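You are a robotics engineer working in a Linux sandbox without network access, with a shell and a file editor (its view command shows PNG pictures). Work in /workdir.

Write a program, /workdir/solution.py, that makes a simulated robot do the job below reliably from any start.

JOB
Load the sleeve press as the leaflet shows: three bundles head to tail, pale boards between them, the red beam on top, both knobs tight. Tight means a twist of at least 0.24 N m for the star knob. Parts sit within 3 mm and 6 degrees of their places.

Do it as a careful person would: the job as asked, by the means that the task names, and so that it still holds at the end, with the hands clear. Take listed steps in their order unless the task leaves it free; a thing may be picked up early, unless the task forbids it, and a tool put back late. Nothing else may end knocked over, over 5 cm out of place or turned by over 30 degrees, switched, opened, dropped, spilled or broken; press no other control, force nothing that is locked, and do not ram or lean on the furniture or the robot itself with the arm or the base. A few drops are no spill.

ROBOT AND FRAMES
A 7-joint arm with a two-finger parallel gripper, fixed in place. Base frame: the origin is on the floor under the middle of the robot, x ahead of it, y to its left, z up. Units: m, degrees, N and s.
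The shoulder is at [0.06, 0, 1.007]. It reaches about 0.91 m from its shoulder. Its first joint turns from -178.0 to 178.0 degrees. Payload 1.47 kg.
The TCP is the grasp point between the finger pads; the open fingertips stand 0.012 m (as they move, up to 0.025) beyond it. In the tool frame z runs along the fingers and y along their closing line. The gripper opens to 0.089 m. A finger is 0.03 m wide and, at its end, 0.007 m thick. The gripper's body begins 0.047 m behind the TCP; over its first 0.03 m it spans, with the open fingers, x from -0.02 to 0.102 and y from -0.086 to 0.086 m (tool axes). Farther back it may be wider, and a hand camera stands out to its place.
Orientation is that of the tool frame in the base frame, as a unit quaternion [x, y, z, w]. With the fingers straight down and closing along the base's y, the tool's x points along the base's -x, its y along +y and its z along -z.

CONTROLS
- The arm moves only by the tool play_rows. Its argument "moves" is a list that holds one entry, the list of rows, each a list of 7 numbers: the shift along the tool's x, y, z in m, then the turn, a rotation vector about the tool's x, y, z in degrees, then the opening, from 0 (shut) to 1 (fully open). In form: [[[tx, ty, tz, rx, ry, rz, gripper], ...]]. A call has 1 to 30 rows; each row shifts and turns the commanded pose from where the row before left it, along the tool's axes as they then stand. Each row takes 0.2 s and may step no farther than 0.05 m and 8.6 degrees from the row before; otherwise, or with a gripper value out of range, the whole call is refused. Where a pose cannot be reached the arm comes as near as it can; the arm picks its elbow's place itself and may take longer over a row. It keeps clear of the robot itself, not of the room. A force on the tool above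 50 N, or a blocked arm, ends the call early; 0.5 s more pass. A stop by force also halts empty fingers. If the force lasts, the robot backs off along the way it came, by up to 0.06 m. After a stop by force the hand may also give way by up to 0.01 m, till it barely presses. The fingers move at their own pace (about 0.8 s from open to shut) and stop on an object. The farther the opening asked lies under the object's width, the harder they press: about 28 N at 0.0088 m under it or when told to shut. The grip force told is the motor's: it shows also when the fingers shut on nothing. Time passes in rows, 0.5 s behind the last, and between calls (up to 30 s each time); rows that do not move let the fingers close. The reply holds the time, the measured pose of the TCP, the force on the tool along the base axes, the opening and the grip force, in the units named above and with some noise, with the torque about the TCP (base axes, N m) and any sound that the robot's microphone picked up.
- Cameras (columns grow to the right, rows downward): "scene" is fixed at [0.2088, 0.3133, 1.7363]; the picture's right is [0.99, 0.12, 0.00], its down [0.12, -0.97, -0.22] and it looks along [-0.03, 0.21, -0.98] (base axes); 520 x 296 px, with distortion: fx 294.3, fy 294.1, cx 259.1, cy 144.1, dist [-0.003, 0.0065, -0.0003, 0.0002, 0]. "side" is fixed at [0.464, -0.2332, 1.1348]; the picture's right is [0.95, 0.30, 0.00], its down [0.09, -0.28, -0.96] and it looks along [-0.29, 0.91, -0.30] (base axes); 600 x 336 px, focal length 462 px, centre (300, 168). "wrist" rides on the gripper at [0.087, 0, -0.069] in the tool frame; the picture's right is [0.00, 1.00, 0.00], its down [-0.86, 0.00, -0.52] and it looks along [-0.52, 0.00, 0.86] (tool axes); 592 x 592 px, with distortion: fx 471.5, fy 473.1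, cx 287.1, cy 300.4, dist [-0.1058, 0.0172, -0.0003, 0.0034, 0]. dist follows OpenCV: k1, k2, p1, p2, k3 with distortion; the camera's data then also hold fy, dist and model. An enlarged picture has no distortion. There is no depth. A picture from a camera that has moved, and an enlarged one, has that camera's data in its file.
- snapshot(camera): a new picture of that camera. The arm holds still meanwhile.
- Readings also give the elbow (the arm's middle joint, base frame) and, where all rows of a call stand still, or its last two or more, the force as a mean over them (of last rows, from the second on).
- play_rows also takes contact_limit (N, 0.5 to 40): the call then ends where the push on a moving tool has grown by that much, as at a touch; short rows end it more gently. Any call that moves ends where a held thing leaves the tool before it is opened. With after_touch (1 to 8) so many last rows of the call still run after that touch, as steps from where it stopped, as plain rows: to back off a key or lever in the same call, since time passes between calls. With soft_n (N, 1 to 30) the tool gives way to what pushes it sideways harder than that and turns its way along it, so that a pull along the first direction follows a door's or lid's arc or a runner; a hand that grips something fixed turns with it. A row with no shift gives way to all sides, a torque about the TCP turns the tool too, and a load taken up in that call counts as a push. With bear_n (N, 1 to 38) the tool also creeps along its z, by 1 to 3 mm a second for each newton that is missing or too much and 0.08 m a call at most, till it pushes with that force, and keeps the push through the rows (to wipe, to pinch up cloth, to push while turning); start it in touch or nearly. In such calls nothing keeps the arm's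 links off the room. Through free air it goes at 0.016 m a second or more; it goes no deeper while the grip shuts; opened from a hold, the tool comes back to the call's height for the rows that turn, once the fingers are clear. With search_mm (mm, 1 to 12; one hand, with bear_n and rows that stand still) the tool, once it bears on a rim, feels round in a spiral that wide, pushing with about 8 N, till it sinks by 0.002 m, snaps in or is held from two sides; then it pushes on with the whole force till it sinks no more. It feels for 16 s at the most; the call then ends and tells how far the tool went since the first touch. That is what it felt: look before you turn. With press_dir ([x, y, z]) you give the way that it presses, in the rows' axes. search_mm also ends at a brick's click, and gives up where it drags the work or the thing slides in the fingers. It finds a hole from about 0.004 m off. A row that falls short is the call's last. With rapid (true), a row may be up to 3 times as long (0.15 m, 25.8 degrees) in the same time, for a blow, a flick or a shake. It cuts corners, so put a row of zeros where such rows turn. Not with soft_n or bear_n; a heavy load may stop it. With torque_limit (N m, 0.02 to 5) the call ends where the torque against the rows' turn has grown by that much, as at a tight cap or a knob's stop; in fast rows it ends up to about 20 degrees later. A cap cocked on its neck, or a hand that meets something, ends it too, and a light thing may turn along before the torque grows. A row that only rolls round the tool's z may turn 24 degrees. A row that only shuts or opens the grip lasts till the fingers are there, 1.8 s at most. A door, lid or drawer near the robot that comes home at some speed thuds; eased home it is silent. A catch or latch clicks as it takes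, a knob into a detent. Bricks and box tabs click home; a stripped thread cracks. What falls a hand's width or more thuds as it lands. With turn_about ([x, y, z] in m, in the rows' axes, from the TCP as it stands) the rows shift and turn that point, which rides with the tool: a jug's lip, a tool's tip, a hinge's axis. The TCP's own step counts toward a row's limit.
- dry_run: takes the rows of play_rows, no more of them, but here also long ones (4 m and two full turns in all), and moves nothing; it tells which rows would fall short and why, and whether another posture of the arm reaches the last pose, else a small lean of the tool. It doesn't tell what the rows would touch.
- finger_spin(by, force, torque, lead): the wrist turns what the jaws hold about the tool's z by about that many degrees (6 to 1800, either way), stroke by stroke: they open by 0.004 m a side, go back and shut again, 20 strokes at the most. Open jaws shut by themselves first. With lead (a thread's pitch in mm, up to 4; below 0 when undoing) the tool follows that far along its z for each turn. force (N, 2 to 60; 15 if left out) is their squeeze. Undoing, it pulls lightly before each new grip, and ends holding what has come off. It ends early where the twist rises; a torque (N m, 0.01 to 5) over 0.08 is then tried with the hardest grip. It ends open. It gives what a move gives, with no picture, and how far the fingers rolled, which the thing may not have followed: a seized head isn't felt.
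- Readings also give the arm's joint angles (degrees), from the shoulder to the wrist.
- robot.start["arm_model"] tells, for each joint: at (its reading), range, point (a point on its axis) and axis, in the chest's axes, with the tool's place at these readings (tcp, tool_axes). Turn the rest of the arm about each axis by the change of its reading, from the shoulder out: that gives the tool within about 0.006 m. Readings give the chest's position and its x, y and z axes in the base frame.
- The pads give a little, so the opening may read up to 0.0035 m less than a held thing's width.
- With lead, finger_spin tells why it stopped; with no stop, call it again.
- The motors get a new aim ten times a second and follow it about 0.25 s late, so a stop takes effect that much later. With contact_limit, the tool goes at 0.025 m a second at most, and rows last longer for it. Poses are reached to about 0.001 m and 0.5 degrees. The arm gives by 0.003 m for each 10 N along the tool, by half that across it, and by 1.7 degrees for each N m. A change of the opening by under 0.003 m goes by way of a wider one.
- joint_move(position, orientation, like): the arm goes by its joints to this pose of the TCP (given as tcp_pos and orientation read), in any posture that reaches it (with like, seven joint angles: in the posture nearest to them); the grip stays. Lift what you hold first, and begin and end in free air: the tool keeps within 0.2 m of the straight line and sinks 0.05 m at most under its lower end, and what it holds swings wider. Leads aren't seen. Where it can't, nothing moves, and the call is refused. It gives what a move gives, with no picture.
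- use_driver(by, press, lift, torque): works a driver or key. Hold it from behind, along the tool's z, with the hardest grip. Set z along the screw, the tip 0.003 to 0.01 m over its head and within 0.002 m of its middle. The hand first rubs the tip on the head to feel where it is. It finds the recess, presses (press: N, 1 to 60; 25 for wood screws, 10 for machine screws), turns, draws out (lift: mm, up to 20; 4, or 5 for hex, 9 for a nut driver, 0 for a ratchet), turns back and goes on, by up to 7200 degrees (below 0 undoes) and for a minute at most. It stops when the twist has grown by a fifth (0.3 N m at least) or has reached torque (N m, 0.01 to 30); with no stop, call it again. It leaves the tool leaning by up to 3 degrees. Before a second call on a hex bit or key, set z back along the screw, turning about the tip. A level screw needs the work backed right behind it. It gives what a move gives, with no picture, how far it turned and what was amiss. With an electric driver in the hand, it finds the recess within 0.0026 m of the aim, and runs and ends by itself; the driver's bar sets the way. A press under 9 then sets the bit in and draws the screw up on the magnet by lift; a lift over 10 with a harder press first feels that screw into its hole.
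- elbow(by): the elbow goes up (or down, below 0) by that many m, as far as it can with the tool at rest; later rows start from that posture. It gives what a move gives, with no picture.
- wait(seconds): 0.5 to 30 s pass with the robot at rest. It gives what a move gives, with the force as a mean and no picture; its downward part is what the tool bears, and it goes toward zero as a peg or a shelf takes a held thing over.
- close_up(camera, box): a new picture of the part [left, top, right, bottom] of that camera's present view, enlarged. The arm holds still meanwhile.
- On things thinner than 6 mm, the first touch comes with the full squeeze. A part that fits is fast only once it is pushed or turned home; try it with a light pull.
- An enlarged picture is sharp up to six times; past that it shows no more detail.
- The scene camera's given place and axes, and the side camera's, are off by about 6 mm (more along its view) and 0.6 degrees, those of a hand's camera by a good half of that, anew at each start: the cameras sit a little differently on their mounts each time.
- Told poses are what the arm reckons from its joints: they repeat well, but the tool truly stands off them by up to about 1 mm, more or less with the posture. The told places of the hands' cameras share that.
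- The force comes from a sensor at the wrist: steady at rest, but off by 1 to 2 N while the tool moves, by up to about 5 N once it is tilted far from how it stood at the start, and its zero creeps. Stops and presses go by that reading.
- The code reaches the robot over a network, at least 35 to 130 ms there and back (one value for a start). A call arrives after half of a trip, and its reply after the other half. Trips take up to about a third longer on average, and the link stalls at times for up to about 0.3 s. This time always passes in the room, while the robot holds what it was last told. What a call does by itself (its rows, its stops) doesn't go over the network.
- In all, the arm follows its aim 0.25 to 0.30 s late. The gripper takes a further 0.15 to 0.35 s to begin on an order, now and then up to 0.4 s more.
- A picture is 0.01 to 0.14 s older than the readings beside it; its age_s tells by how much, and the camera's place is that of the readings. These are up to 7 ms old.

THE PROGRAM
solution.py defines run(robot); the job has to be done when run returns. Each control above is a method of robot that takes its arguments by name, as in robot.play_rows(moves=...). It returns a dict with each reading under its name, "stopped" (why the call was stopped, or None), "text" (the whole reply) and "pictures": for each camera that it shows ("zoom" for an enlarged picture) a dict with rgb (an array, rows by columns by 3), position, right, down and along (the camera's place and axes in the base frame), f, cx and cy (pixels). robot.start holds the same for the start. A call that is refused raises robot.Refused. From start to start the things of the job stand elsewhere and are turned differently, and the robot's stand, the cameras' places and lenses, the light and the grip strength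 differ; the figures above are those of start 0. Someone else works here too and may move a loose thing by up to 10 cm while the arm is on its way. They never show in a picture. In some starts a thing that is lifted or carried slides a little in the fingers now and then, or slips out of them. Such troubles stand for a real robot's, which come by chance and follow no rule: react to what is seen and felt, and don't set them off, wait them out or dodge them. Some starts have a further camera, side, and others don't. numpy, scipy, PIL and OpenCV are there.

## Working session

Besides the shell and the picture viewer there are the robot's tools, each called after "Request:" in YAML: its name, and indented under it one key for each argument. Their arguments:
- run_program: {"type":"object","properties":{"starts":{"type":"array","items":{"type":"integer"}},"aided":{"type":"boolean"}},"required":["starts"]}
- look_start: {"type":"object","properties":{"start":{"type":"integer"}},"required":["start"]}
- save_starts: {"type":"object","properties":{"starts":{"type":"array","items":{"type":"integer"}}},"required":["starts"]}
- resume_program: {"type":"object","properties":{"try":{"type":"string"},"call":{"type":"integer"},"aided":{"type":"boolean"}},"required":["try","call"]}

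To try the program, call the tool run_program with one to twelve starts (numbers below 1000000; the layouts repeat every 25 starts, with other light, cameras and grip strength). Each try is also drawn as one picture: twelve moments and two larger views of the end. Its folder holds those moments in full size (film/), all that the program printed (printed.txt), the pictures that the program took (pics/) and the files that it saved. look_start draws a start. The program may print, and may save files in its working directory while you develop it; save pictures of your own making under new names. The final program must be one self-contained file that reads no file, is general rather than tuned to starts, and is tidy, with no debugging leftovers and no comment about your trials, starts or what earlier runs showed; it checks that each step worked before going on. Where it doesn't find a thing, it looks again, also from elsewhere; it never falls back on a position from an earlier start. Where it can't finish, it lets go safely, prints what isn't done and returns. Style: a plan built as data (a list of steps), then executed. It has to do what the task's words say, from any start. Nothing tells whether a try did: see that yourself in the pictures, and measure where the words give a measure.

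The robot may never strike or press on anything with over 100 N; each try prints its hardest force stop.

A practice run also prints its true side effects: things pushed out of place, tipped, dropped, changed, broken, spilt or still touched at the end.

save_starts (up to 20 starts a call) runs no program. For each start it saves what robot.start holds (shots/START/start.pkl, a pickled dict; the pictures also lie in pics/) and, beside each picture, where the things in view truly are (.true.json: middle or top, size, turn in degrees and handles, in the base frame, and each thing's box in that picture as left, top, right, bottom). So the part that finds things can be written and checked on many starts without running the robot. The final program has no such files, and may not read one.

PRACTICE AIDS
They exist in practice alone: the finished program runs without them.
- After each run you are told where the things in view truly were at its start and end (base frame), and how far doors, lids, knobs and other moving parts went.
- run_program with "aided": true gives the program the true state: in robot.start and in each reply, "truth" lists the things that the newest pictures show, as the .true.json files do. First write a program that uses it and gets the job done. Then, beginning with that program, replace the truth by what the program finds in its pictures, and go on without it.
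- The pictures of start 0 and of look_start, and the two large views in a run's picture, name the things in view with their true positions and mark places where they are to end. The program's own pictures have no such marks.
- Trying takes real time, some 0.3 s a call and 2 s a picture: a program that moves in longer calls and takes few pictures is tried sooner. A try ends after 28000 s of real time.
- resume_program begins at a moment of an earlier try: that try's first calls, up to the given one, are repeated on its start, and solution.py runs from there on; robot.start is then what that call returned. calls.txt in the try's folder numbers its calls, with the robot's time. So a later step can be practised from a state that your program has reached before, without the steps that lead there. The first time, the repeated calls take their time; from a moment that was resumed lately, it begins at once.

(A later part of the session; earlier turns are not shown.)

```bash
cd /workdir && cat src/c_vision.py
```

```text
# ------------------------------------------------------------------------------------ vision


class View:
    """A picture with its camera. mount is the camera's true pose within the told one."""

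    def __init__(self, picture, mount=np.eye(4)):
        axes = np.column_stack([picture["right"], picture["down"], picture["along"]])
        self.told = frame(Rotation.from_matrix(axes).as_matrix(), picture["position"])
        self.mount = mount
        self.focal = np.array([picture["f"], picture.get("fy", picture["f"])])
        self.centre = np.array([picture["cx"], picture["cy"]])
        self.dist = picture.get("dist", [0] * 5)
        self.rgb = cv2.GaussianBlur(np.float32(picture["rgb"]), (0, 0), 0.7) + 8
        self.clear = np.pad(np.ones(np.array(self.rgb.shape[:2]) - 4, np.float32), 2)

    @property
    def pose(self):
        return self.told @ self.mount

    def project(self, points):
        local = carry(inverse(self.pose), points)
        x, y = np.clip(local[:, :2] / np.maximum(local[:, 2:], 1e-3), -1.3, 1.3).T
        k1, k2, p1, p2, k3 = self.dist
        r = x * x + y * y
        swell = 1 + r * (k1 + r * (k2 + r * k3))
        return self.centre + self.focal * np.c_[x * swell + 2 * p1 * x * y + p2 * (r + 2 * x * x),
                                                y * swell + 2 * p2 * x * y + p1 * (r + 2 * y * y)]

    def distance_to(self, pose):
        return np.linalg.norm((self.pose - pose)[:3, 3])

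    def slid_to(self, pose, z):
        """The pose shifted along the line of sight, where a fit is least certain, to that height."""
        sight = pose[:3, 3] - self.pose[:3, 3]
        return shifted(pose, sight * (z - pose[2, 3]) / sight[2])

    def fill(self, picture, corners, value):
        """Paints the convex body that has these corners."""
        cv2.fillConvexPoly(picture, cv2.convexHull(np.int32(np.rint(self.project(corners)))), value)

    def hide_fingers(self, tool, opening):
        tip = fingertip(opening)
        for side in (-1, 1):
            corners = [(x, side * (opening / 2 + y), z)
                       for z, thick in ((tip + 0.001, 0.009), (-0.01, 0.028), (-0.04, 0.045))
                       for x in (-0.017, 0.017) for y in (-0.0005, thick)]
            self.fill(self.clear, carry(tool, corners), 0)

    def sample(self, pixels):
        """The colours at a grid of pixels, and which of them show the room."""
        pixels = np.float32(pixels)
        return (cv2.remap(self.rgb, pixels, None, cv2.INTER_LINEAR, borderMode=cv2.BORDER_REPLICATE),
                cv2.remap(self.clear, pixels, None, cv2.INTER_NEAREST) > 0.5)

    def from_above(self, pose, half, step):
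        """The logarithm of the colours on a square of the pose's xy plane; rows run along y."""
        ticks = np.arange(-half, half + 1) * step
        grid = np.stack([*np.meshgrid(ticks, ticks), np.zeros((len(ticks),) * 2)], -1)
        rgb, clear = self.sample(self.project(carry(pose, grid.reshape(-1, 3))).reshape(*grid.shape[:2], 2))
        return np.log(rgb), clear


@dataclass
class Edges:
    """The points of a border that are in view, each with the nearest edge in the picture."""
    view: View
    points: np.ndarray
    outward: np.ndarray
    pixels: np.ndarray
    normals: np.ndarray
    found: np.ndarray

    def misses(self, pose):
        apart = self.view.project(carry(pose, self.points)) - self.pixels
        return np.sum(apart * self.normals, 1) * self.found

    def match(self, pose, tolerance):
        """The share of the points that fit, on the ends or on the sides, whichever is less."""
        fits = self.found & (abs(self.misses(pose)) < tolerance)
        ends = abs(self.outward[:, 0]) > 0.7
        return min(fits[group].sum() / max(group.sum(), 10) for group in (ends, ~ends))


def all_misses(borders, pose):
    return np.concatenate([edges.misses(pose) for edges in borders])


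def find_edges(view, kind, pose, reach):
    """Searches across the border, up to reach pixels either way."""
    points, outward, colour, side = np.split(kind.edges, [3, 6, 9], axis=1)
    pixels = view.project(carry(pose, points))
    along = view.project(carry(pose, points + 1e-4 * np.cross(UP, outward))) - pixels
    along /= np.linalg.norm(along, axis=1, keepdims=True) + 1e-12
    normals = np.c_[-along[:, 1], along[:, 0]]
    side_shown = np.sum((view.project(carry(pose, points - side * UP)) - pixels) * normals, 1)
    points = points - side * UP * (side_shown[:, None] > 0)
    pixels = view.project(carry(pose, points))
    steps = np.arange(-reach - 4, reach + 4.1, 0.25)
    lines = pixels[:, None] + steps[:, None] * normals[:, None]
    rgb, clear = view.sample(lines)
    rgb = (rgb + view.sample(lines + along[:, None])[0] + view.sample(lines - along[:, None])[0]) / 3
    fall = -10 * gaussian_filter1d(rgb, 3, axis=1, order=1) / gaussian_filter1d(rgb, 16, axis=1)
    fall = np.sum(fall * colour[:, None], 2) * clear
    peaks = (fall >= np.roll(fall, 1, 1)) & (fall > np.roll(fall, -1, 1)) & (abs(steps) <= reach)
    strength = peaks * fall
    best = np.arange(len(points)), np.argmax(strength * (1 - 0.6 * abs(steps) / reach), 1)
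    keep = clear[:, abs(steps) <= 3].all(1) & ((side_shown < 8) | (kind is KNOB))
    return Edges(view, points[keep], outward[keep], lines[best][keep], normals[keep],
                 strength[best][keep] > 0.04)


def solve(misses, start, scale, weight):
    """Least squares that forgives misses far above scale and holds each unknown near zero."""
    def residuals(x):
        ratio = misses(x) / scale
        return np.r_[weight * scale * np.sign(ratio) * np.sqrt(np.log1p(ratio ** 2)), x]
    return least_squares(residuals, start, max_nfev=25).x


@dataclass
class Sighting:
    """A fitted pose, the share of the border that is in view, and the share of that which fits."""
    pose: np.ndarray
    seen: float
    match: float

    @property
    def sure(self):
        return self.seen > 0.25 and self.match > 0.6

    @property
    def merit(self):
        return self.match + self.seen / 4


# How far a fit may be expected to shift and turn a thing, along and about its own axes.
LYING = np.array([0.01, 0.01, 0.004, 0.3, 1, 8])
HELD = np.array([0.01, 0.002, 0.004, 0.1, 4, 4])
FALLEN = np.array([0.01, 0.01, 0.015, 10, 6, 8])


def fit(views, kind, guess, spread=LYING, reaches=(12, 6, 3, 3)):
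    """Moves the thing from the guess till its border lies on the edges in the pictures."""
    tolerance = max(1.7, min(0.0008 * view.focal[0] / view.distance_to(guess) for view in views))
    change = np.zeros(6)
    for reach in np.maximum(reaches, np.ceil(1.5 * tolerance)):
        borders = [find_edges(view, kind, guess @ nudge(change * spread), reach) for view in views]
        borders = [edges for edges in borders if len(edges.points) > len(kind.edges) / 5]
        if not borders:
            return Sighting(guess, 0, 0)
        change = solve(lambda c: all_misses(borders, guess @ nudge(c * spread)), change, reach / 3, 0.4)
    pose = guess @ nudge(change * spread)
    matches = sorted(edges.match(pose, tolerance) for edges in borders)
    return Sighting(pose, max(len(edges.points) for edges in borders) / len(kind.edges), np.mean(matches[-2:]))


def candidates(view, kind, centre, radius, count):
    """The level poses round centre at which the thing's border shows the most contrast."""
    step = kind.grain
    half, margin = round(radius / step), round(np.hypot(*kind.size[:2]) / 2 / step) + 8
    colours, clear = view.from_above(level(centre), half + margin, step)
    edges = kind.edges[np.linspace(0, len(kind.edges) - 1, 48).astype(int)]
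    planes = {tuple(weights): np.where(clear, colours @ np.float32(weights), np.nan)
              for weights in edges[:, 6:9]}
    size = 2 * half + 1
    best, yaws = np.zeros((size, size)), np.zeros((size, size))
    for yaw in np.arange(0, kind.period, np.degrees(4 * step / kind.size[0])):
        turn = spin("z", yaw)
        total, seen = np.zeros((2, size, size), np.float32)
        for edge in edges:
            inner, outer = (np.rint(turn @ (edge[:3] + edge[3:6] * by) / step).astype(int) + margin
                            for by in (-1.7 * step, 1.7 * step + edge[9] / 5))
            plane = planes[tuple(edge[6:9])]
            contrast = (plane[inner[1]:, inner[0]:][:size, :size]
                        - plane[outer[1]:, outer[0]:][:size, :size])
            total += np.fmax(np.minimum(contrast / 0.3, 1), 0)
            seen += ~np.isnan(contrast)
        score = total / np.maximum(seen, 0.7 * len(edges))
        yaws[score > best] = yaw
        best = np.maximum(best, score)
    found = []
    while len(found) < count and best.max() > 0.45:
        row, column = np.unravel_index(best.argmax(), best.shape)
        found.append(level(centre + step * np.array([column - half, row - half, 0]), yaws[row, column]))
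        cv2.circle(best, (int(column), int(row)), 14, 0, -1)
    return found


def detect(view, kind, centre, radius, count=1):
    """The things of that kind that lie round centre, the clearest first."""
    fits = [fit([view], kind, pose) for pose in candidates(view, kind, centre, radius, count + 2)]
    return sorted((s for s in fits if s.sure), key=lambda s: -s.merit)


def calibrate(borders, press):
    """Fits the wrist camera's mount and the press to its borders as seen in several views.
    Returns the mount, the press and the mean miss in pixels."""
    spread = np.array([0.005, 0.005, 0.005, 0.5, 0.5, 0.5, 0.02, 0.02, 5])

    def poses(x):
        change = x * spread
        return nudge(change[:6]), press @ level((*change[6:8], 0), change[8])

    def misses(x):
        mount, pose = poses(x)
        for edges in borders:
            edges.view.mount = mount
        return all_misses(borders, pose)

    x = solve(misses, solve(misses, np.zeros(9), 20, 0.3), 2, 0.3)
    return *poses(x), np.mean(abs(misses(x)))


class Remainder:
    """What a view shows beside the kit board, the table and the known bodies. Its weights are 1
    where there is something else, -1 where there is nothing, and 0 where that can't be told."""

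    def __init__(self, view, kit, table, bodies):
        self.view = view
        red, green, blue = np.moveaxis(np.log(view.rgb), 2, 0)
        on_kit, on_table, hidden = (self.area(outlines) for outlines in ([kit], [table], bodies))
        shown = on_table & (view.clear > 0.5) & ~self.grown(hidden)
        unlike = np.full(red.shape, np.inf)
        for ground in (on_kit, on_table & ~on_kit):
            if np.any(ground & shown):
                warm, cold, light = (c - np.median(c[ground & shown]) for c in (red - green, blue - green, red))
                apart = np.sqrt(warm ** 2 + cold ** 2 + np.maximum(abs(light + 0.1) / 2 - 0.25, 0) ** 2)
                unlike = np.where(self.grown(ground), np.minimum(unlike, apart), unlike)
        self.weights = np.float32(np.clip((unlike - 0.14) / 0.06, -1, 1) * shown)

    def area(self, outlines):
        picture = np.zeros(self.view.clear.shape, np.uint8)
        for corners in outlines:
            self.view.fill(picture, corners, 1)
        return picture > 0

    @staticmethod
    def grown(area):
        return cv2.dilate(np.uint8(area), np.ones((5, 5))) > 0

    def at(self, points):
        return cv2.remap(self.weights, np.float32(self.view.project(points))[:, None], None,
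                         cv2.INTER_LINEAR).ravel()

    def under(self, kind, pose):
        """The sum of the weights within the thing's silhouette, and the sum of their sizes."""
        hulls = [cv2.convexHull(np.float32(self.view.project(carry(pose, solid)))) for solid in kind.solids]
        left, top, width, height = cv2.boundingRect(np.vstack(hulls))
        left, top = max(left, 0), max(top, 0)
        weights = self.weights[top:top + height + 1, left:left + width + 1]
        if not weights.size:
            return np.zeros(2)
        inside = np.zeros(weights.shape, np.uint8)
        for hull in hulls:
            cv2.fillConvexPoly(inside, np.int32(16 * (hull - (left, top))), 1, shift=4)
        return np.array([np.sum(inside * weights), np.sum(inside * abs(weights))])


def standing(kind, axes, middle):
    """The pose with these axes in which the thing has its middle over that point and stands on it."""
    pose = frame(axes, middle + axes[:, 2] * kind.size[2] / 2)
    return shifted(pose, (middle[2] - carry(pose, np.vstack(kind.solids))[:, 2].min()) * UP)


def fit_silhouette(remainders, kind, spot):
    """The pose near the spot on the ground, any way up, in which the thing covers the most of
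    what is unexplained. Returns how much that is, how well it fills the silhouette, and the pose."""
    def pose_of(x):
        axes = Rotation.from_euler("ZYX", x[2:], degrees=True).as_matrix()
        return standing(kind, axes, spot + np.r_[x[:2], 0] / 4000)

    def cover(x):
        return sum(remainder.under(kind, pose_of(x)) for remainder in remainders)

    def climb(x, unknowns, steps):
        best = cover(x)[0]
        for step in steps:
            for change in 3 * [sign * step * row for row in np.eye(5)[unknowns] for sign in (1, -1)]:
                while cover(x + change)[0] > best:
                    x, best = x + change, cover(x + change)[0]
        return best, x

    rolls = (0, 45, 90, 180) if kind is KNOB else (-90, -50, 0, 50, 90)
    starts = [np.array([0.0, 0, yaw, 0, roll]) for roll in rolls
              for yaw in range(0, 360, 20 if roll % 180 or kind is not KNOB else 360)]
    rough = sorted((climb(x, [0, 1], [24]) for x in starts), key=lambda result: -result[0])
    best_by_roll = [next(result for result in rough if result[1][4] == roll) for roll in rolls]
    _, x = max((climb(x, slice(5), (12, 6, 3)) for _, x in rough[:3] + best_by_roll),
               key=lambda result: result[0])
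    covered, shown = cover(x)
    return covered, covered / max(shown, 1), pose_of(x)
```

```bash
cd /workdir && cat src/d_arm.py
```

```text
# --------------------------------------------------------------------------------------- arm

SHOULDER = np.array([0.06, 0.0, 1.007])
FULL_OPENING = 0.0887
REACH = 0.644
CAMERA = np.array([0.087, 0.0, -0.069])


class Setback(Exception):
    """A step didn't go as planned."""


def hand(heading, tilt=0.0):
    """Tool axes for fingers that point down, with the camera towards heading and raised by tilt."""
    return spin("z", heading) @ np.diag([1.0, -1.0, -1.0]) @ spin("y", tilt)


def heading_of(tool):
    return np.degrees(np.arctan2(tool[0, 1], -tool[1, 1]))


def bearing(pose):
    return np.degrees(np.arctan2(pose[1, 3] - SHOULDER[1], pose[0, 3] - SHOULDER[0]))


def roll_of(tool):
    """About how far the last joint is turned."""
    return wrap(heading_of(tool) - bearing(tool))


def stretch(tool):
    """The distance that upper arm and forearm have to span; the wrist is offset by 0.076 m."""
    span = carry(tool, (0, 0, -0.247)) - SHOULDER
    along = span @ tool[:3, 2]
    return np.hypot(np.sqrt(span @ span - along ** 2) - 0.076, along)


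def reachable(tool):
    return stretch(tool) <= REACH and abs(roll_of(tool)) < 160


def drawn_in(tool):
    """The pose itself or, if it is too far out, the nearest one in reach at that height."""
    inward = -0.002 * spin("z", bearing(tool))[:, 0]
    for _ in range(150):
        if stretch(tool) <= REACH + 0.002:
            break
        tool = shifted(tool, inward)
    return tool


def at_height(pose, z):
    return shifted(pose, (z - pose[2, 3]) * UP)


def aimed_at(point, heading, tilt, distance):
    """The tool pose from which the wrist camera sees the point, a little above the fingers."""
    axes = hand(heading, tilt)
    return drawn_in(frame(axes, point - axes @ (CAMERA + distance * spin("y", -24)[:, 2])))


def path(start, goal, step):
    """A straight line, on which the hand turns the way that keeps its last joint in range."""
    turn = wrap(bearing(goal) - bearing(start)) + roll_of(goal) - roll_of(start)
    lean, lean_at_goal = (spin("z", -heading_of(p)) @ p[:3, :3] for p in (start, goal))
    bend = Rotation.from_matrix(lean.T @ lean_at_goal).as_rotvec(degrees=True)
    shift = goal[:3, 3] - start[:3, 3]
    count = int(max(np.linalg.norm(shift) / step, (abs(turn) + np.linalg.norm(bend)) / 7)) + 1
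    return [drawn_in(frame(spin("z", heading_of(start) + turn * part) @ lean
                           @ Rotation.from_rotvec(bend * part, degrees=True).as_matrix(),
                           start[:3, 3] + shift * part))
            for part in np.arange(1, count + 1) / count]


def way_out(tool):
    """The way up along which the fingers slide off what is between them."""
    way = UP - tool[2, 1] * tool[:3, 1]
    return way / np.linalg.norm(way)


@cache
def hand_points(opening):
    """Points on the fingers, and points on the gripper's body, camera and wrist, in the tool frame."""
    def block(xs, ys, zs, spacing=0.006):
        axes = [np.linspace(a, b, int(np.ceil((b - a) / spacing)) + 1) for a, b in (xs, ys, zs)]
        points = np.stack(np.meshgrid(*axes), -1).reshape(-1, 3)
        skin = np.any((points == points.min(0)) | (points == points.max(0)), 1)
        return np.r_[points[skin], points[skin] * [1, -1, 1]]

    y, tip = opening / 2, fingertip(opening)
    fingers = np.r_[block((-0.015, 0.015), (y, y + 0.007), (tip - 0.01, tip)),
                    block((-0.015, 0.015), (y, y + 0.013), (tip - 0.04, tip - 0.009))]
    body = np.r_[block((-0.015, 0.015), (y, y + 0.022), (tip - 0.052, tip - 0.042)),
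                 block((-0.015, 0.015), (y, y + 0.031), (tip - 0.062, tip - 0.053)),
                 block((-0.008, 0.008), (y, y + 0.04), (tip - 0.07, tip - 0.063)),
                 block((-0.008, 0.008), (0.04, 0.057 + 0.66 * y), (tip - 0.082, tip - 0.071)),
                 block((-0.026, 0.038), (0, 0.051), (-0.15, -0.046)),
                 block((-0.055, -0.026), (0, 0.019), (-0.116, -0.077)),
                 block((0.076, 0.1), (0, 0.015), (-0.08, -0.062)),
                 block((0.038, 0.112), (0, 0.015), (-0.1, -0.078)),
                 block((-0.045, 0.045), (0, 0.045), (-0.3, -0.15), 0.015)]
    return fingers, body


class Arm:
    """Moves given as poses, on top of the robot's rows."""

    def __init__(self, robot):
        self.robot = robot
        self.reply = robot.start
        self.aim = self.pose      # the commanded pose, from which the next rows count
        self.opening = FULL_OPENING

    @property
    def pose(self):
        return frame(Rotation.from_quat(self.reply["orientation"]).as_matrix(), self.reply["tcp_pos"])

    @property
    def width(self):
        return self.reply["grip_width"]

    def do(self, control, **arguments):
        """Calls a control, and returns why it stopped early, if it did."""
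        try:
            self.reply = getattr(self.robot, control)(**arguments)
        except self.robot.Refused as refusal:
            raise Setback(f"{control} was refused: {refusal}")
        self.aim = self.pose
        stopped = self.reply["stopped"] or ""
        if "left the tool" in stopped:
            raise Setback("the part slipped out of the fingers")
        return stopped

    def picture(self, camera):
        return self.robot.snapshot(camera=camera)["pictures"][camera]

    def play(self, poses, **limits):
        grip = min(self.opening / FULL_OPENING, 1)
        rows = [[*map(float, step_between(a, b)), float(grip)] for a, b in zip([self.aim, *poses], poses)]
        stopped = self.do("play_rows", moves=[rows], **limits)
        # Taking up only a part of what the arm misses by keeps it from hunting round its aim.
        missed = step_between(self.pose, poses[-1])
        if not stopped and np.linalg.norm(missed[:3]) < 0.002 and np.linalg.norm(missed[3:]) < 1.5:
            self.aim = self.pose @ nudge(0.6 * missed)
        return stopped

    def move(self, goal, step=0.03):
        """Goes through free air to the goal."""
        for _ in range(6):
            poses = path(self.aim, goal, step)
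            stopped = self.play((poses + poses[-1:])[:30])
            if stopped:
                raise Setback(f"the arm was stopped: {stopped}")
            if gap(self.pose, poses[-1]) < 0.005 and twist(self.pose, poses[-1]) < 3:
                return
        raise Setback("a pose was out of reach")

    def settle(self, goal):
        """Goes to the goal as exactly as the arm can."""
        for tolerance in (0.0004, 0.0004, 0.0005, 0.0006, 0.0007):
            self.move(goal)
            if gap(self.pose, goal) < tolerance and twist(self.pose, goal) < 0.4:
                return

    def feel(self, goal, force):
        """Goes slowly towards the goal, and tells whether something was met on the way."""
        poses = path(self.aim, goal, 0.005)
        return bool(self.play((poses + poses[-1:])[:30], contact_limit=force))

    def grip(self, opening):
        self.opening = opening
        self.play([self.aim] * 2)

    def rise_to(self, height):
        if self.pose[2, 3] < height - 0.005:
            self.move(at_height(self.aim, height), 0.02)

    def unwind(self, height):
        """Puts the elbow back over the line from shoulder to hand, if it has wandered off."""
        if abs(self.reply["joint angles"][2]) > 40:
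            self.rise_to(height + 0.06)
            self.do("joint_move", position=self.reply["tcp_pos"], orientation=self.reply["orientation"],
                    like=[float(bearing(self.pose)), 10, 0, 110, 0, 50, float(-roll_of(self.pose))])

    def travel(self, goal, height):
        """Goes up to the height, across, and down to the goal."""
        height = max(height, min(self.pose[2, 3], goal[2, 3]))
        self.rise_to(height)
        if goal[2, 3] < height - 0.005:
            self.move(at_height(goal, height))
        self.move(goal)
```

```bash
cd /workdir && cat src/e_job.py
```

```text
# --------------------------------------------------------------------------------------- job

TABLE_GUESS = 0.74        # where the search for the kit begins; the bed's height is then felt
TIGHT = 0.24              # N m
ATTEMPTS = 6
LEFT, RIGHT = -1, 1

# The kit, in the press frame.
KIT_TOP, RAIL_TOP, TABLE_TOP, LEAFLET_Y = -0.016, -0.006, -0.028, 0.18
FIXTURES = ([((0, -0.03, KIT_TOP), KIT.size), ((0, 0, TABLE_TOP), (2, 2)), ((0, 0, 0), BED.size)]
            + [((x, 0, ROD_HEIGHT), (0.008, 0.008)) for x in (-ROD_X, ROD_X)]
            + [((x, y, RAIL_TOP), (length, 0.01))
               for x, length in ((-0.22, 0.15), (0.175, 0.05)) for y in (-0.03, 0.07)]
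            + [((0, y + 0.02, TABLE_TOP + 1.4 * (y - 0.14)), (0.8, 0.04))     # the leaning leaflet
               for y in (0.18, 0.22, 0.26, 0.30, 0.34)])
SUPPLY = {BUNDLE: 3, BOARD: 2, BEAM: 1, KNOB: 2}

# Where a part may be laid down for a new grip: x, y, the height of its foot, and yaw.
RESTS = {BUNDLE: [(x, -0.148, KIT_TOP, 0) for x in (0, -0.19, 0.19)],
         BOARD: [(-0.177, 0.02, RAIL_TOP, 90), (-0.262, 0.02, RAIL_TOP, 90), (-0.1, -0.14, KIT_TOP, 0)],
         BEAM: [(0.175, 0.02, RAIL_TOP, 90), (0.1, -0.14, KIT_TOP, 0)],
         KNOB: [(x, -0.13, KIT_TOP, 0) for x in (0.15, 0.05, -0.05)]}

# Views: the x and y looked at, the hand's heading and tilt, and the distance.
FRONT_VIEW = (0, 0, 90, 28, 0.36)
OVERVIEWS = [(-0.17, -0.03, 90, 28, 0.40), (0.17, -0.03, 90, 28, 0.40)]
OUTER_VIEWS = [(0, -0.16, 90, 20, 0.36), (-0.32, -0.08, 90, 28, 0.36), (0.33, -0.05, 90, 20, 0.36),
               (0, 0.09, 180, 20, 0.32)]
BED_VIEWS = [(0, 0, 45, 28, 0.28), (0, 0, 135, 20, 0.28), (0, 0, 220, 15, 0.27)]

# Grips, the best first: the hand's tilt, the pads' offset from the part's middle towards the
# camera, and how far the fingers reach below its top. The tilt lifts the camera over the rods.
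GRIPS = {BUNDLE: [(tilt, 0, depth) for depth in (0.017, 0.012) for tilt in (13, 20, 27, 35)],
         BOARD: [(tilt, offset, depth) for depth in (0.016, 0.008) for offset in (0.026, 0.014, 0.036)
                 for tilt in (20, 25, 30, 35)],
         BEAM: [(tilt, offset, 0.014) for offset in (0.025, 0.012, 0.034) for tilt in (8, 14, 22, 30)],
         KNOB: [(tilt, 0, 0.013) for tilt in (0, 1, 2, 3, 4, 10, 20, 30)]}

# Shifts along x and y and turns with which a part that has met a rod's tip is tried anew.
TRIALS = [(0, 0, 0), (0, 0, 0), (0.001, 0, 0), (-0.001, 0, 0), (0, 0.001, 0), (0, -0.001, 0),
          (0, 0, 0.6), (0, 0, -0.6)]


@dataclass(eq=False)
class Thing:
    kind: Kind
    pose: np.ndarray


@dataclass
class Grip:
    """A way to take a part and the place that it can be brought to that way."""
    tool: np.ndarray      # in the part's frame
    opening: float
    place: np.ndarray


def tool_on(kind, way, tilt, offset, depth):
    tip, (sin, cos) = fingertip(kind.width), (np.sin(np.radians(tilt)), np.cos(np.radians(tilt)))
    origin = (offset - (tip - 0.006) * sin, 0, tip * cos + 0.015 * sin - depth)
    return level((0, 0, 0), way) @ frame(hand(0, tilt), origin)


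def clearance(points, pose, size):
    """How far the points keep from a block that reaches down from this top face."""
    local = carry(inverse(pose), points)
    return np.max(np.c_[abs(local[:, :2]) - np.array(size[:2]) / 2, local[:, 2]], 1).min()


def facing_robot(pose):
    """The level pose whose y points away from the robot."""
    away = bearing(pose) - 90
    return level(pose[:3, 3], away + wrap(yaw_of(pose) - away, 180))


def aligned(pose, other, kind):
    """Of the poses in which the thing looks the same, the one nearest to the other."""
    turn = yaw_of(pose) - yaw_of(other)
    return pose @ level((0, 0, 0), wrap(turn, kind.period) - turn)


def spine(thing):
    """Points along a thing's middle line."""
    half = (thing.kind.size[0] - thing.kind.size[1]) / 2
    return carry(thing.pose, np.linspace((-half, 0, 0), (half, 0, 0), 15))


def overlap(a, b):
    apart = np.linalg.norm((spine(a)[:, None] - spine(b))[..., :2], axis=2).min()
    return apart < 0.3 * (a.kind.size[1] + b.kind.size[1])


class Job:
    def __init__(self, robot):
        self.arm = Arm(robot)
        self.mount = np.eye(4)
        self.press = None
        self.loose = []       # the parts known to lie about
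        self.stack = []       # the parts in the press, from the bed up
        self.knobs = {}       # the knobs that are on their rods, by side
        self.knob_grips = {}  # the tool's pose in each of those knobs' frames
        self.held = None      # the part in the fingers, with its pose in the tool frame
        self.taken_from = None

    @property
    def stack_height(self):
        return sum(thing.kind.size[2] for thing in self.stack)

    @property
    def travel_height(self):
        return self.press[2, 3] + ROD_HEIGHT + (0.06 if self.knobs else 0.046)

    def rod_top(self, side):
        return self.press @ level((side * ROD_X, 0, ROD_HEIGHT))

    def wanted(self, kind):
        """How many parts of that kind should still lie about."""
        return SUPPLY[kind] - sum(thing.kind is kind for thing in [*self.stack, *self.knobs.values()])

    def above_stack(self, thing):
        """How far the thing's foot is above the top of the stack."""
        return thing.pose[2, 3] - thing.kind.size[2] - self.press[2, 3] - self.stack_height

    def is_on_stack(self, thing):
        return overlap(thing, Thing(BED, self.press)) and abs(self.above_stack(thing)) < 0.004

    def travel(self, goal):
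        if self.held is None:
            self.arm.unwind(self.travel_height)
        self.arm.travel(goal, self.travel_height)

    # ---- looking

    def look(self):
        view = View(self.arm.picture("wrist"), self.mount)
        view.hide_fingers(self.arm.pose, self.arm.width)
        return view

    def face(self, x, y, heading, tilt, distance):
        self.arm.opening = FULL_OPENING
        self.travel(aimed_at(carry(self.press, (x, y, 0)), yaw_of(self.press) + heading, tilt, distance))

    def look_from(self, *view):
        self.face(*view)
        return self.look()

    def find_press(self):
        """Finds the bed roughly: the kit board from the scene camera, then the bed from the wrist."""
        for swing in (0, -50, 100):
            if swing:
                pivot = level(SHOULDER)
                self.arm.move(pivot @ level((0, 0, 0), swing) @ inverse(pivot) @ self.arm.pose)
            scene = View(self.arm.picture("scene"))
            for kit in candidates(scene, KIT, np.r_[SHOULDER[:2], TABLE_GUESS + KIT.size[2]], 0.85, 2):
                self.press = facing_robot(kit) @ level((0, 0.03, -KIT_TOP))
                beds = detect(self.look_from(*FRONT_VIEW), BED, self.press[:3, 3], 0.12)
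                if beds:
                    self.press = facing_robot(beds[0].pose)
                    return
        raise Setback("the press wasn't found")

    def feel_bed(self):
        """Takes the bed's height from a touch with the shut fingers."""
        arm = self.arm
        arm.opening = 0
        touch = self.press @ tool_on(KNOB, 180, 20, 0.01, 0)
        self.travel(shifted(touch, 0.02 * UP))
        if not arm.feel(shifted(touch, -0.02 * UP), 3):
            raise Setback("the bed wasn't felt")
        self.press = at_height(self.press, carry(arm.pose, (-0.015, 0, fingertip(0)))[2])
        arm.move(shifted(arm.aim, 0.02 * UP))

    def bed_border(self, view):
        return [find_edges(view, BED, aligned(bed.pose, self.press, BED), 2)
                for bed in detect(view, BED, self.press[:3, 3], 0.03)[:1]]

    def rod_borders(self, side):
        """Looks straight down on a rod's tip, with the hand standing as it does over a held board."""
        top, axes = self.rod_top(side), hand(yaw_of(self.press) + 180, 20)
        self.travel(frame(axes, top[:3, 3] + 0.14 * UP - axes @ CAMERA))
        view = self.look()
        tips = candidates(view, ROD, top[:3, 3], 0.007, 1)
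        if not tips:
            raise Setback("a rod's tip wasn't seen")
        tip = find_edges(view, ROD, level(tips[0][:3, 3], yaw_of(top)), 1.5)
        tip.points = carry(inverse(self.press) @ top, tip.points)
        return [tip] * 4 + [find_edges(view, BED, fit([view], BED, self.press).pose, 2)]

    def measure_press(self):
        """Fits the camera's mount and the press to views of the bed, then of the rods as well."""
        views = [self.look_from(*view) for view in OVERVIEWS + BED_VIEWS]
        borders = sum(map(self.bed_border, views), [])
        if len(borders) < 3:
            raise Setback("the bed wasn't seen well")
        self.mount, self.press, _ = calibrate(borders, self.press)
        borders += self.rod_borders(LEFT) + self.rod_borders(RIGHT)
        self.mount, self.press, miss = calibrate(borders, self.press)
        if miss > 1.5:
            raise Setback("the views of the press disagree")
        for view in views:
            view.mount = self.mount
        self.list_parts(views[:len(OVERVIEWS)])

    def list_parts(self, views):
        """Notes the loose parts in the views; of two that overlap, the better fit counts."""
        sightings = []
        for view in views:
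            eye, along = view.pose[:3, 3], view.pose[:3, 2]
            for kind in filter(self.wanted, SUPPLY):
                top = self.press[2, 3] + kind.size[2] + RESTS[kind][0][2]
                on_kit = eye + along * (top - eye[2]) / along[2]
                on_stack = carry(self.press, (0, 0, self.stack_height + kind.size[2]))
                found = detect(view, kind, on_kit, 0.24, self.wanted(kind))
                found += [s for s in detect(view, kind, on_stack, 0.1) if s.match > 0.75]
                sightings += [(s.merit, Thing(kind, self.resting(view, kind, s.pose))) for s in found]
        self.loose = []
        for _, thing in sorted(sightings, key=lambda sighting: -sighting[0]):
            if (sum(other.kind is thing.kind for other in self.loose) < self.wanted(thing.kind)
                    and carry(inverse(self.press), thing.pose[:3, 3])[1] < LEAFLET_Y
                    and (self.is_on_stack(thing) or not overlap(thing, Thing(BED, self.press)))
                    and not any(overlap(thing, other) for other in [*self.loose, *self.knobs.values()])):
                self.loose.append(thing)

    def survey(self):
        """Looks over the kit, and farther round it as long as a part is missing."""
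        views = [self.look_from(*view) for view in OVERVIEWS]
        self.list_parts(views)
        for view in OUTER_VIEWS:
            if len(self.loose) < sum(map(self.wanted, SUPPLY)):
                views.append(self.look_from(*view))
                self.list_parts(views)

    def resting(self, view, kind, pose):
        """A pose that is nearly flat on the kit, its rails or the table is taken to be so."""
        if slant_of(pose) < 2.5:
            pose = level(pose[:3, 3], yaw_of(pose))
            for support in (KIT_TOP, TABLE_TOP, *[RAIL_TOP] * (kind in (BOARD, BEAM))):
                top = self.press[2, 3] + support + kind.size[2]
                if abs(pose[2, 3] - top) < 0.0045:
                    return view.slid_to(pose, top)
        return pose

    def follow(self, thing):
        """Measures a part anew in a wrist picture, and returns how far it was off."""
        view = self.look()
        sighting = fit([view], thing.kind, thing.pose)
        if sighting.match < 0.75:
            sighting = max([sighting, *detect(view, thing.kind, thing.pose[:3, 3], 0.03)],
                           key=lambda s: s.match)
        if not sighting.sure:
            raise Setback(f"the {thing.kind.name} isn't seen where it was")
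        pose = aligned(self.resting(view, thing.kind, sighting.pose), thing.pose, thing.kind)
        outline = thing.kind.edges[:, :3]
        off = np.linalg.norm(carry(pose, outline) - carry(thing.pose, outline), axis=1).max()
        thing.pose = pose
        return off

    def measure_held(self):
        """Measures how the part sits in the fingers, and returns where it is."""
        kind, view = self.held.kind, self.look()
        if abs(self.arm.width - kind.width) > 0.006:
            raise Setback(f"the {kind.name} isn't between the fingers")
        guess = self.arm.pose @ self.held.pose
        sighting = fit([view], kind, guess, HELD)
        for pitch in (0, -6, 6):
            if sighting.match < 0.7:
                slid = max((fit([view], kind, guess @ nudge((x, 0, 0, 0, pitch, 0)), HELD)
                            for x in np.arange(-0.012, 0.013, 0.003)), key=lambda s: s.match)
                sighting = slid if slid.match > sighting.match + 0.15 else sighting
        if sighting.match < 0.5:
            raise Setback(f"the {kind.name} can't be made out in the fingers")
        pose = sighting.pose
        if kind is KNOB and abs(pose[2, 3] - guess[2, 3]) < 0.004:      # too small to tell its distance
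            pose = view.slid_to(pose, guess[2, 3])
        self.held.pose = inverse(self.arm.pose) @ pose
        return pose

    # ---- planning grips

    def is_free(self, tool, opening, part):
        """Whether the hand can come down to this pose without touching anything but the part."""
        blocks = [(self.press @ level(top), size) for top, size in FIXTURES]
        for thing in self.loose + self.stack:
            if thing is not part and thing.kind is BUNDLE:
                blocks += [(thing.pose @ level((x, 0, 0)), (0.03, 0.045 + 0.2 * x))
                           for x in (-0.06, -0.03, 0, 0.03, 0.06)]
            elif thing is not part:
                blocks.append((thing.pose, thing.kind.size))
        fingers, body = (carry(tool, points) for points in hand_points(opening))
        return all(clearance(fingers, *block) > 0.001 and clearance(body, *block) > 0.003
                   for block in blocks)

    def plan_grip(self, part, places):
        """The best grip that takes the part to one of the places, or None."""
        kind = part.kind
        ways = np.arange(0, 360, 15) if kind is KNOB else (0, 180)
        for shape in GRIPS[kind]:
            for spare in (0.016, 0.009):
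                options = []
                for way in ways:
                    tool = tool_on(kind, way, *shape)
                    for place in places:
                        put = place @ tool
                        if kind is KNOB:
                            place = place @ level((0, 0, 0), bearing(put) - heading_of(put))
                            put = place @ tool
                        take = part.pose @ tool
                        over = shifted(put, self.entry_rise(kind, place) * UP)
                        if all(map(reachable, (take, shifted(take, 0.03 * UP), put, over))):
                            cost = abs(roll_of(take)) + 3 * abs(wrap(heading_of(put) - yaw_of(self.press) - 170))
                            options.append((cost, take, put, Grip(tool, kind.width + spare, place)))
                for _, take, put, grip in sorted(options, key=lambda option: option[0]):
                    if all(self.is_free(pose, opening, part) for pose in (take, put)
                           for opening in (kind.width, grip.opening)):
                        return grip
        return None

    def entry_rise(self, kind, place):
        """How far above its place a part is lined up: just over the rods if it goes onto them."""
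        if kind in (BOARD, BEAM) and gap(place, self.press) < 0.01:
            return self.press[2, 3] + ROD_HEIGHT + 0.005 + kind.size[2] - place[2, 3]
        return 0.004 if kind is KNOB else 0.012

    def rests(self, part):
        """The free places where the part may be laid down."""
        poses = [self.press @ level((x, y, foot + part.kind.size[2]), yaw + way)
                 for x, y, foot, yaw in RESTS[part.kind] for way in (0, 180)]
        outline = part.kind.edges[:, :3] - 0.005 * UP
        return [pose for pose in poses
                if all(clearance(carry(pose, outline), other.pose, other.kind.size) > 0.004
                       and gap(pose, other.pose) > 0.03 for other in self.loose if other is not part)]

    # ---- handling

    def pick(self, part, places):
        """Takes the part with a grip that suits one of the places, and returns that place."""
        arm, kind = self.arm, part.kind
        for rise in (0.10, 0.035):
            for _ in range(3):
                grip = self.plan_grip(part, places)
                if grip is None:
                    raise Setback(f"there is no room to grip the {kind.name}")
                arm.opening = grip.opening
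                above = drawn_in(shifted(part.pose @ grip.tool, rise * UP))
                if gap(above, arm.pose) < 0.04 and twist(above, arm.pose) < 16:
                    arm.move(above)
                else:
                    self.travel(above)
                if self.follow(part) < 0.008:
                    break
        take = part.pose @ grip.tool
        arm.move(shifted(take, 0.03 * UP))
        if arm.feel(take, 5) and arm.pose[2, 3] > take[2, 3] + 0.003:
            raise Setback(f"the fingers met something beside the {kind.name}")
        if self.follow(part) > 0.005:
            raise Setback(f"the {kind.name} was moved")
        arm.grip(0)
        self.loose.remove(part)
        self.held, self.taken_from = Thing(kind, inverse(grip.tool)), part.pose
        if abs(arm.width - kind.width) > 0.006:
            raise Setback(f"the fingers missed the {kind.name}")
        arm.move(shifted(arm.aim, 0.012 * UP), 0.004)
        return grip.place

    def tool_for(self, place):
        """The tool pose that brings the held part to the place; a knob is only shifted."""
        if self.held.kind is not KNOB:
            return place @ inverse(self.held.pose)
        return shifted(self.arm.aim, place[:3, 3] - (self.arm.aim @ self.held.pose)[:3, 3])

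    def is_at(self, pose, place, tolerance):
        """Whether the held part's ends, or a knob's middle, are within tolerance of the place."""
        turn = 0 if self.held.kind is KNOB else np.radians(twist(pose, place))
        return gap(pose, place) < tolerance and turn * ROD_X < 1.5 * tolerance

    def bring_over(self, place):
        self.travel(at_height(place @ inverse(self.held.pose), self.travel_height))
        self.measure_held()

    def line_up(self, place, rise):
        """Holds the part that far over the place, allowing for how it sits in the fingers."""
        kind, over = self.held.kind, shifted(place, rise * UP)
        for tolerance in (0.0007, 0.0007, 0.001, 0.0015):
            if not self.is_free(self.tool_for(place), kind.width + 0.004, None):
                raise Setback(f"the {kind.name} has slid too far in the fingers")
            if kind is KNOB and slant_of(self.arm.pose @ self.held.pose) > 6:
                raise Setback("the knob sits askew in the fingers")
            self.arm.settle(self.tool_for(over))
            if self.is_at(self.measure_held(), over, tolerance):
                return
        raise Setback(f"the {kind.name} can't be lined up")

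    def lower(self, place):
        """Lowers the held part till it bears on something, and returns how far it is above the place."""
        arm = self.arm
        arm.feel(at_height(arm.aim, self.tool_for(place)[2, 3] - 0.004), 4)
        return (arm.pose @ self.held.pose)[2, 3] - place[2, 3]

    def seat(self, place):
        """Brings the held part down to its place on the stack, over the rods if it has holes."""
        kind = self.held.kind
        entry = self.entry_rise(kind, place)
        for x, y, yaw in TRIALS:
            self.line_up(place @ level((x, y, 0), yaw), entry)
            short = self.lower(place)
            for _ in range(3):
                if 0.003 < short < entry - 0.011:      # on the rods, and only rubbing
                    short = self.lower(place)
            if short <= 0.003:
                break
            self.arm.move(shifted(self.arm.aim, (entry - short) * UP), 0.005)
            self.measure_held()
        else:
            raise Setback(f"the {kind.name} stops {short * 1000:.0f} mm above its place")
        for _ in range(3):
            if self.is_at(self.measure_held(), place, 0.0009):
                return
            self.arm.move(shifted(self.arm.aim, 0.003 * UP))
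            self.arm.settle(self.tool_for(shifted(place, 0.003 * UP)))
            self.lower(place)

    def let_go(self):
        """Opens the fingers and draws them up. The part then counts as loose."""
        arm, kind = self.arm, self.held.kind
        part = Thing(kind, arm.pose @ self.held.pose)
        self.held = None
        self.loose.append(part)
        arm.grip(kind.width + 0.014)
        arm.move(shifted(arm.aim, 0.03 * UP), 0.01)
        return part

    def lay_down(self, place):
        self.travel(shifted(place @ inverse(self.held.pose), 0.035 * UP))
        self.lower(place)
        self.let_go()

    def fetch(self, kind, places):
        """Takes a loose part of that kind, if need be by way of a resting place, for one of the places."""
        for _ in range(3):
            parts = sorted((part for part in self.loose if part.kind is kind), key=self.precedence)
            parts = list(filter(self.is_on_stack, parts)) or parts
            if not parts:
                raise Setback(f"no {kind.name} was found")
            for part in parts:
                if self.plan_grip(part, places):
                    return self.pick(part, places)
            for part in parts:
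                rests = [rest for rest in self.rests(part) if gap(rest, part.pose) > 0.005]
                if self.plan_grip(part, rests):
                    self.lay_down(self.pick(part, rests))
                    break
        raise Setback(f"no {kind.name} can be gripped")

    def precedence(self, part):
        """Bundles are taken from left to right, other parts from the press outwards."""
        x = carry(inverse(self.press), part.pose[:3, 3])[0]
        return x if part.kind is BUNDLE else abs(x)

    def free_hand(self):
        """Puts back what the fingers hold, and raises the hand."""
        arm = self.arm
        arm.do("wait", seconds=0.5)
        if self.held and arm.width > 0.015:
            places = [place for place in [self.taken_from, *self.rests(self.held)]
                      if gap(place, self.press) > 0.1 and reachable(place @ inverse(self.held.pose))
                      and self.is_free(place @ inverse(self.held.pose), arm.width, None)]
            self.lay_down((places or [self.taken_from])[0])
        self.held = None
        if self.press is not None:
            arm.rise_to(self.travel_height)

    def recover(self):
        """Frees the hand after a setback, and looks where the parts now are."""
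        self.free_hand()
        if self.loose or self.stack:
            self.survey()

    # ---- the steps

    def stack_up(self, kind, yaw=0):
        """Lays a part on the stack and sees that it sits in place. A bundle's wide end points to yaw."""
        places = [self.press @ level((0, 0, self.stack_height + kind.size[2]), turn)
                  for turn in np.arange(yaw, yaw + 360, kind.period)]
        for tolerance in (0.0014, 0.0014, 0.0018, 0.0022, 0.0025) if kind is BUNDLE else [0.0025] * 4:
            for part in self.loose:
                if part.kind is kind and self.is_on_stack(part) and any(
                        gap(part.pose, place) < tolerance and twist(part.pose, place) < 3 for place in places):
                    self.loose.remove(part)
                    self.stack.append(part)
                    return
            place = self.fetch(kind, places)
            if gap(self.taken_from, place) < 0.01 and twist(self.taken_from, place) < 8:
                self.measure_held()
            else:
                self.bring_over(place)
            self.seat(place)
            part = self.let_go()
            self.arm.rise_to(self.travel_height)
            self.follow(part)
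        raise Setback(f"the {kind.name} doesn't stay in its place")

    def set_knob(self, side):
        """Slips a knob over a rod's tip, down to where the thread begins."""
        arm = self.arm
        place = self.fetch(KNOB, [shifted(self.rod_top(side), KNOB.size[2] * UP)])
        grip = inverse(self.held.pose)
        self.bring_over(place)
        for _ in range(3):
            self.line_up(place, self.entry_rise(KNOB, place))
            self.lower(place)
            arm.play([arm.aim] * 5, bear_n=8, search_mm=4)
            knob = self.measure_held()
            if place[2, 3] - knob[2, 3] > 0.6 * PLAIN_TIP and gap(knob, place) < 0.007:
                self.knobs[side], self.knob_grips[side] = Thing(KNOB, shifted(place, -PLAIN_TIP * UP)), grip
                self.held = None
                return
            arm.move(shifted(arm.aim, 0.012 * UP), 0.005)
            self.measure_held()
        raise Setback("the knob doesn't go onto the rod")

    def reach_knob(self, side):
        """Brings the fingers round a knob that is on its rod, unless they are there already."""
        arm, tool = self.arm, self.knobs[side].pose @ self.knob_grips[side]
        arm.opening = KNOB.width + 0.016
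        if np.linalg.norm((tool - arm.pose)[:3, 3]) > 0.014:
            self.travel(shifted(tool, 0.025 * UP))
            if arm.feel(tool, 5):
                raise Setback("the fingers met something beside the knob")
        elif gap(tool, arm.pose) > 0.0025:
            arm.grip(arm.opening)
            arm.settle(frame(arm.aim[:3, :3], tool[:3, 3]))

    def turn_knob(self, side, angle, **limits):
        """Turns a knob down by about the angle, and returns why it stopped short, if it did."""
        knob = self.knobs[side]
        stopped = self.arm.do("finger_spin", by=float(min(angle, 1800)), lead=PITCH * 1000, **limits)
        descent = self.arm.reply["fingers rolled"] / 360 * PITCH
        knob.pose = shifted(knob.pose, -min(descent, self.above_stack(knob)) * UP)
        return stopped

    def leave_knob(self, side):
        """Draws the open fingers up, and sees that the knob is as far down as it was turned."""
        arm, knob = self.arm, self.knobs[side]
        arm.move(shifted(arm.aim, 0.025 * UP), 0.01)
        seen = detect(self.look(), KNOB, knob.pose[:3, 3], 0.005)
        if not seen:
            raise Setback("the knob isn't seen on its rod")
        if seen[0].pose[2, 3] > knob.pose[2, 3] + 0.0045:
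            knob.pose = at_height(knob.pose, seen[0].pose[2, 3])
            raise Setback("the knob hasn't gone down its rod")

    def run_down(self, side):
        """Turns a knob down to just above the beam, so that the beam stays level till both are on."""
        self.reach_knob(side)
        for _ in range(4):
            angle = 360 * (self.above_stack(self.knobs[side]) - 0.0007) / PITCH
            if angle < 40 or self.turn_knob(side, angle):
                break
        self.leave_knob(side)

    def tighten(self, side, torque):
        """Turns a knob till it resists with the torque or, if the fingers slip first, is surely tight."""
        self.reach_knob(side)
        reached = 0
        for _ in range(3):
            if reached < torque:
                stopped = self.turn_knob(side, 720, torque=torque)
                slipped = re.search(r"about ([\d.]+) N m", stopped)
                reached = torque if "asked for" in stopped else float(slipped[1]) if slipped else reached
        self.leave_knob(side)
        if reached < TIGHT + 0.02:
            raise Setback("the knob doesn't come tight")


PLAN = [
    ("find the press", Job.find_press),
    ("feel the bed's height", Job.feel_bed),
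    ("measure the press", Job.measure_press),
    ("lay the first bundle, wide end to the right", Job.stack_up, BUNDLE, 0),
    ("lay the first board", Job.stack_up, BOARD),
    ("lay the second bundle, wide end to the left", Job.stack_up, BUNDLE, 180),
    ("lay the second board", Job.stack_up, BOARD),
    ("lay the third bundle, wide end to the right", Job.stack_up, BUNDLE, 0),
    ("lay the red beam", Job.stack_up, BEAM),
    ("set a knob on the left rod", Job.set_knob, LEFT),
    ("run the left knob down", Job.run_down, LEFT),
    ("set a knob on the right rod", Job.set_knob, RIGHT),
    ("run the right knob down", Job.run_down, RIGHT),
    ("tighten the right knob", Job.tighten, RIGHT, 0.33),
    ("tighten the left knob", Job.tighten, LEFT, 0.33),
    ("check that the right knob is still tight", Job.tighten, RIGHT, 0.29),
    ("check that the left knob is still tight", Job.tighten, LEFT, 0.29),
    ("take the hand away", Job.face, *FRONT_VIEW),
]


def carry_out(job, name, action, *arguments):
    """Does one step, with new tries after setbacks, and tells whether it worked."""
    for attempt in range(ATTEMPTS):
        try:
            if attempt:
                job.recover()
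            action(job, *arguments)
            return True
        except Setback as setback:
            print(f"{name}: {setback}")
    return False


def run(robot):
    job = Job(robot)
    for number, step in enumerate(PLAN):
        if not carry_out(job, *step):
            carry_out(job, "let go", Job.free_hand)
            print("Not done:", "; ".join(name for name, *_ in PLAN[number:]))
            return
    print("The press is loaded and both knobs are tight.")
```

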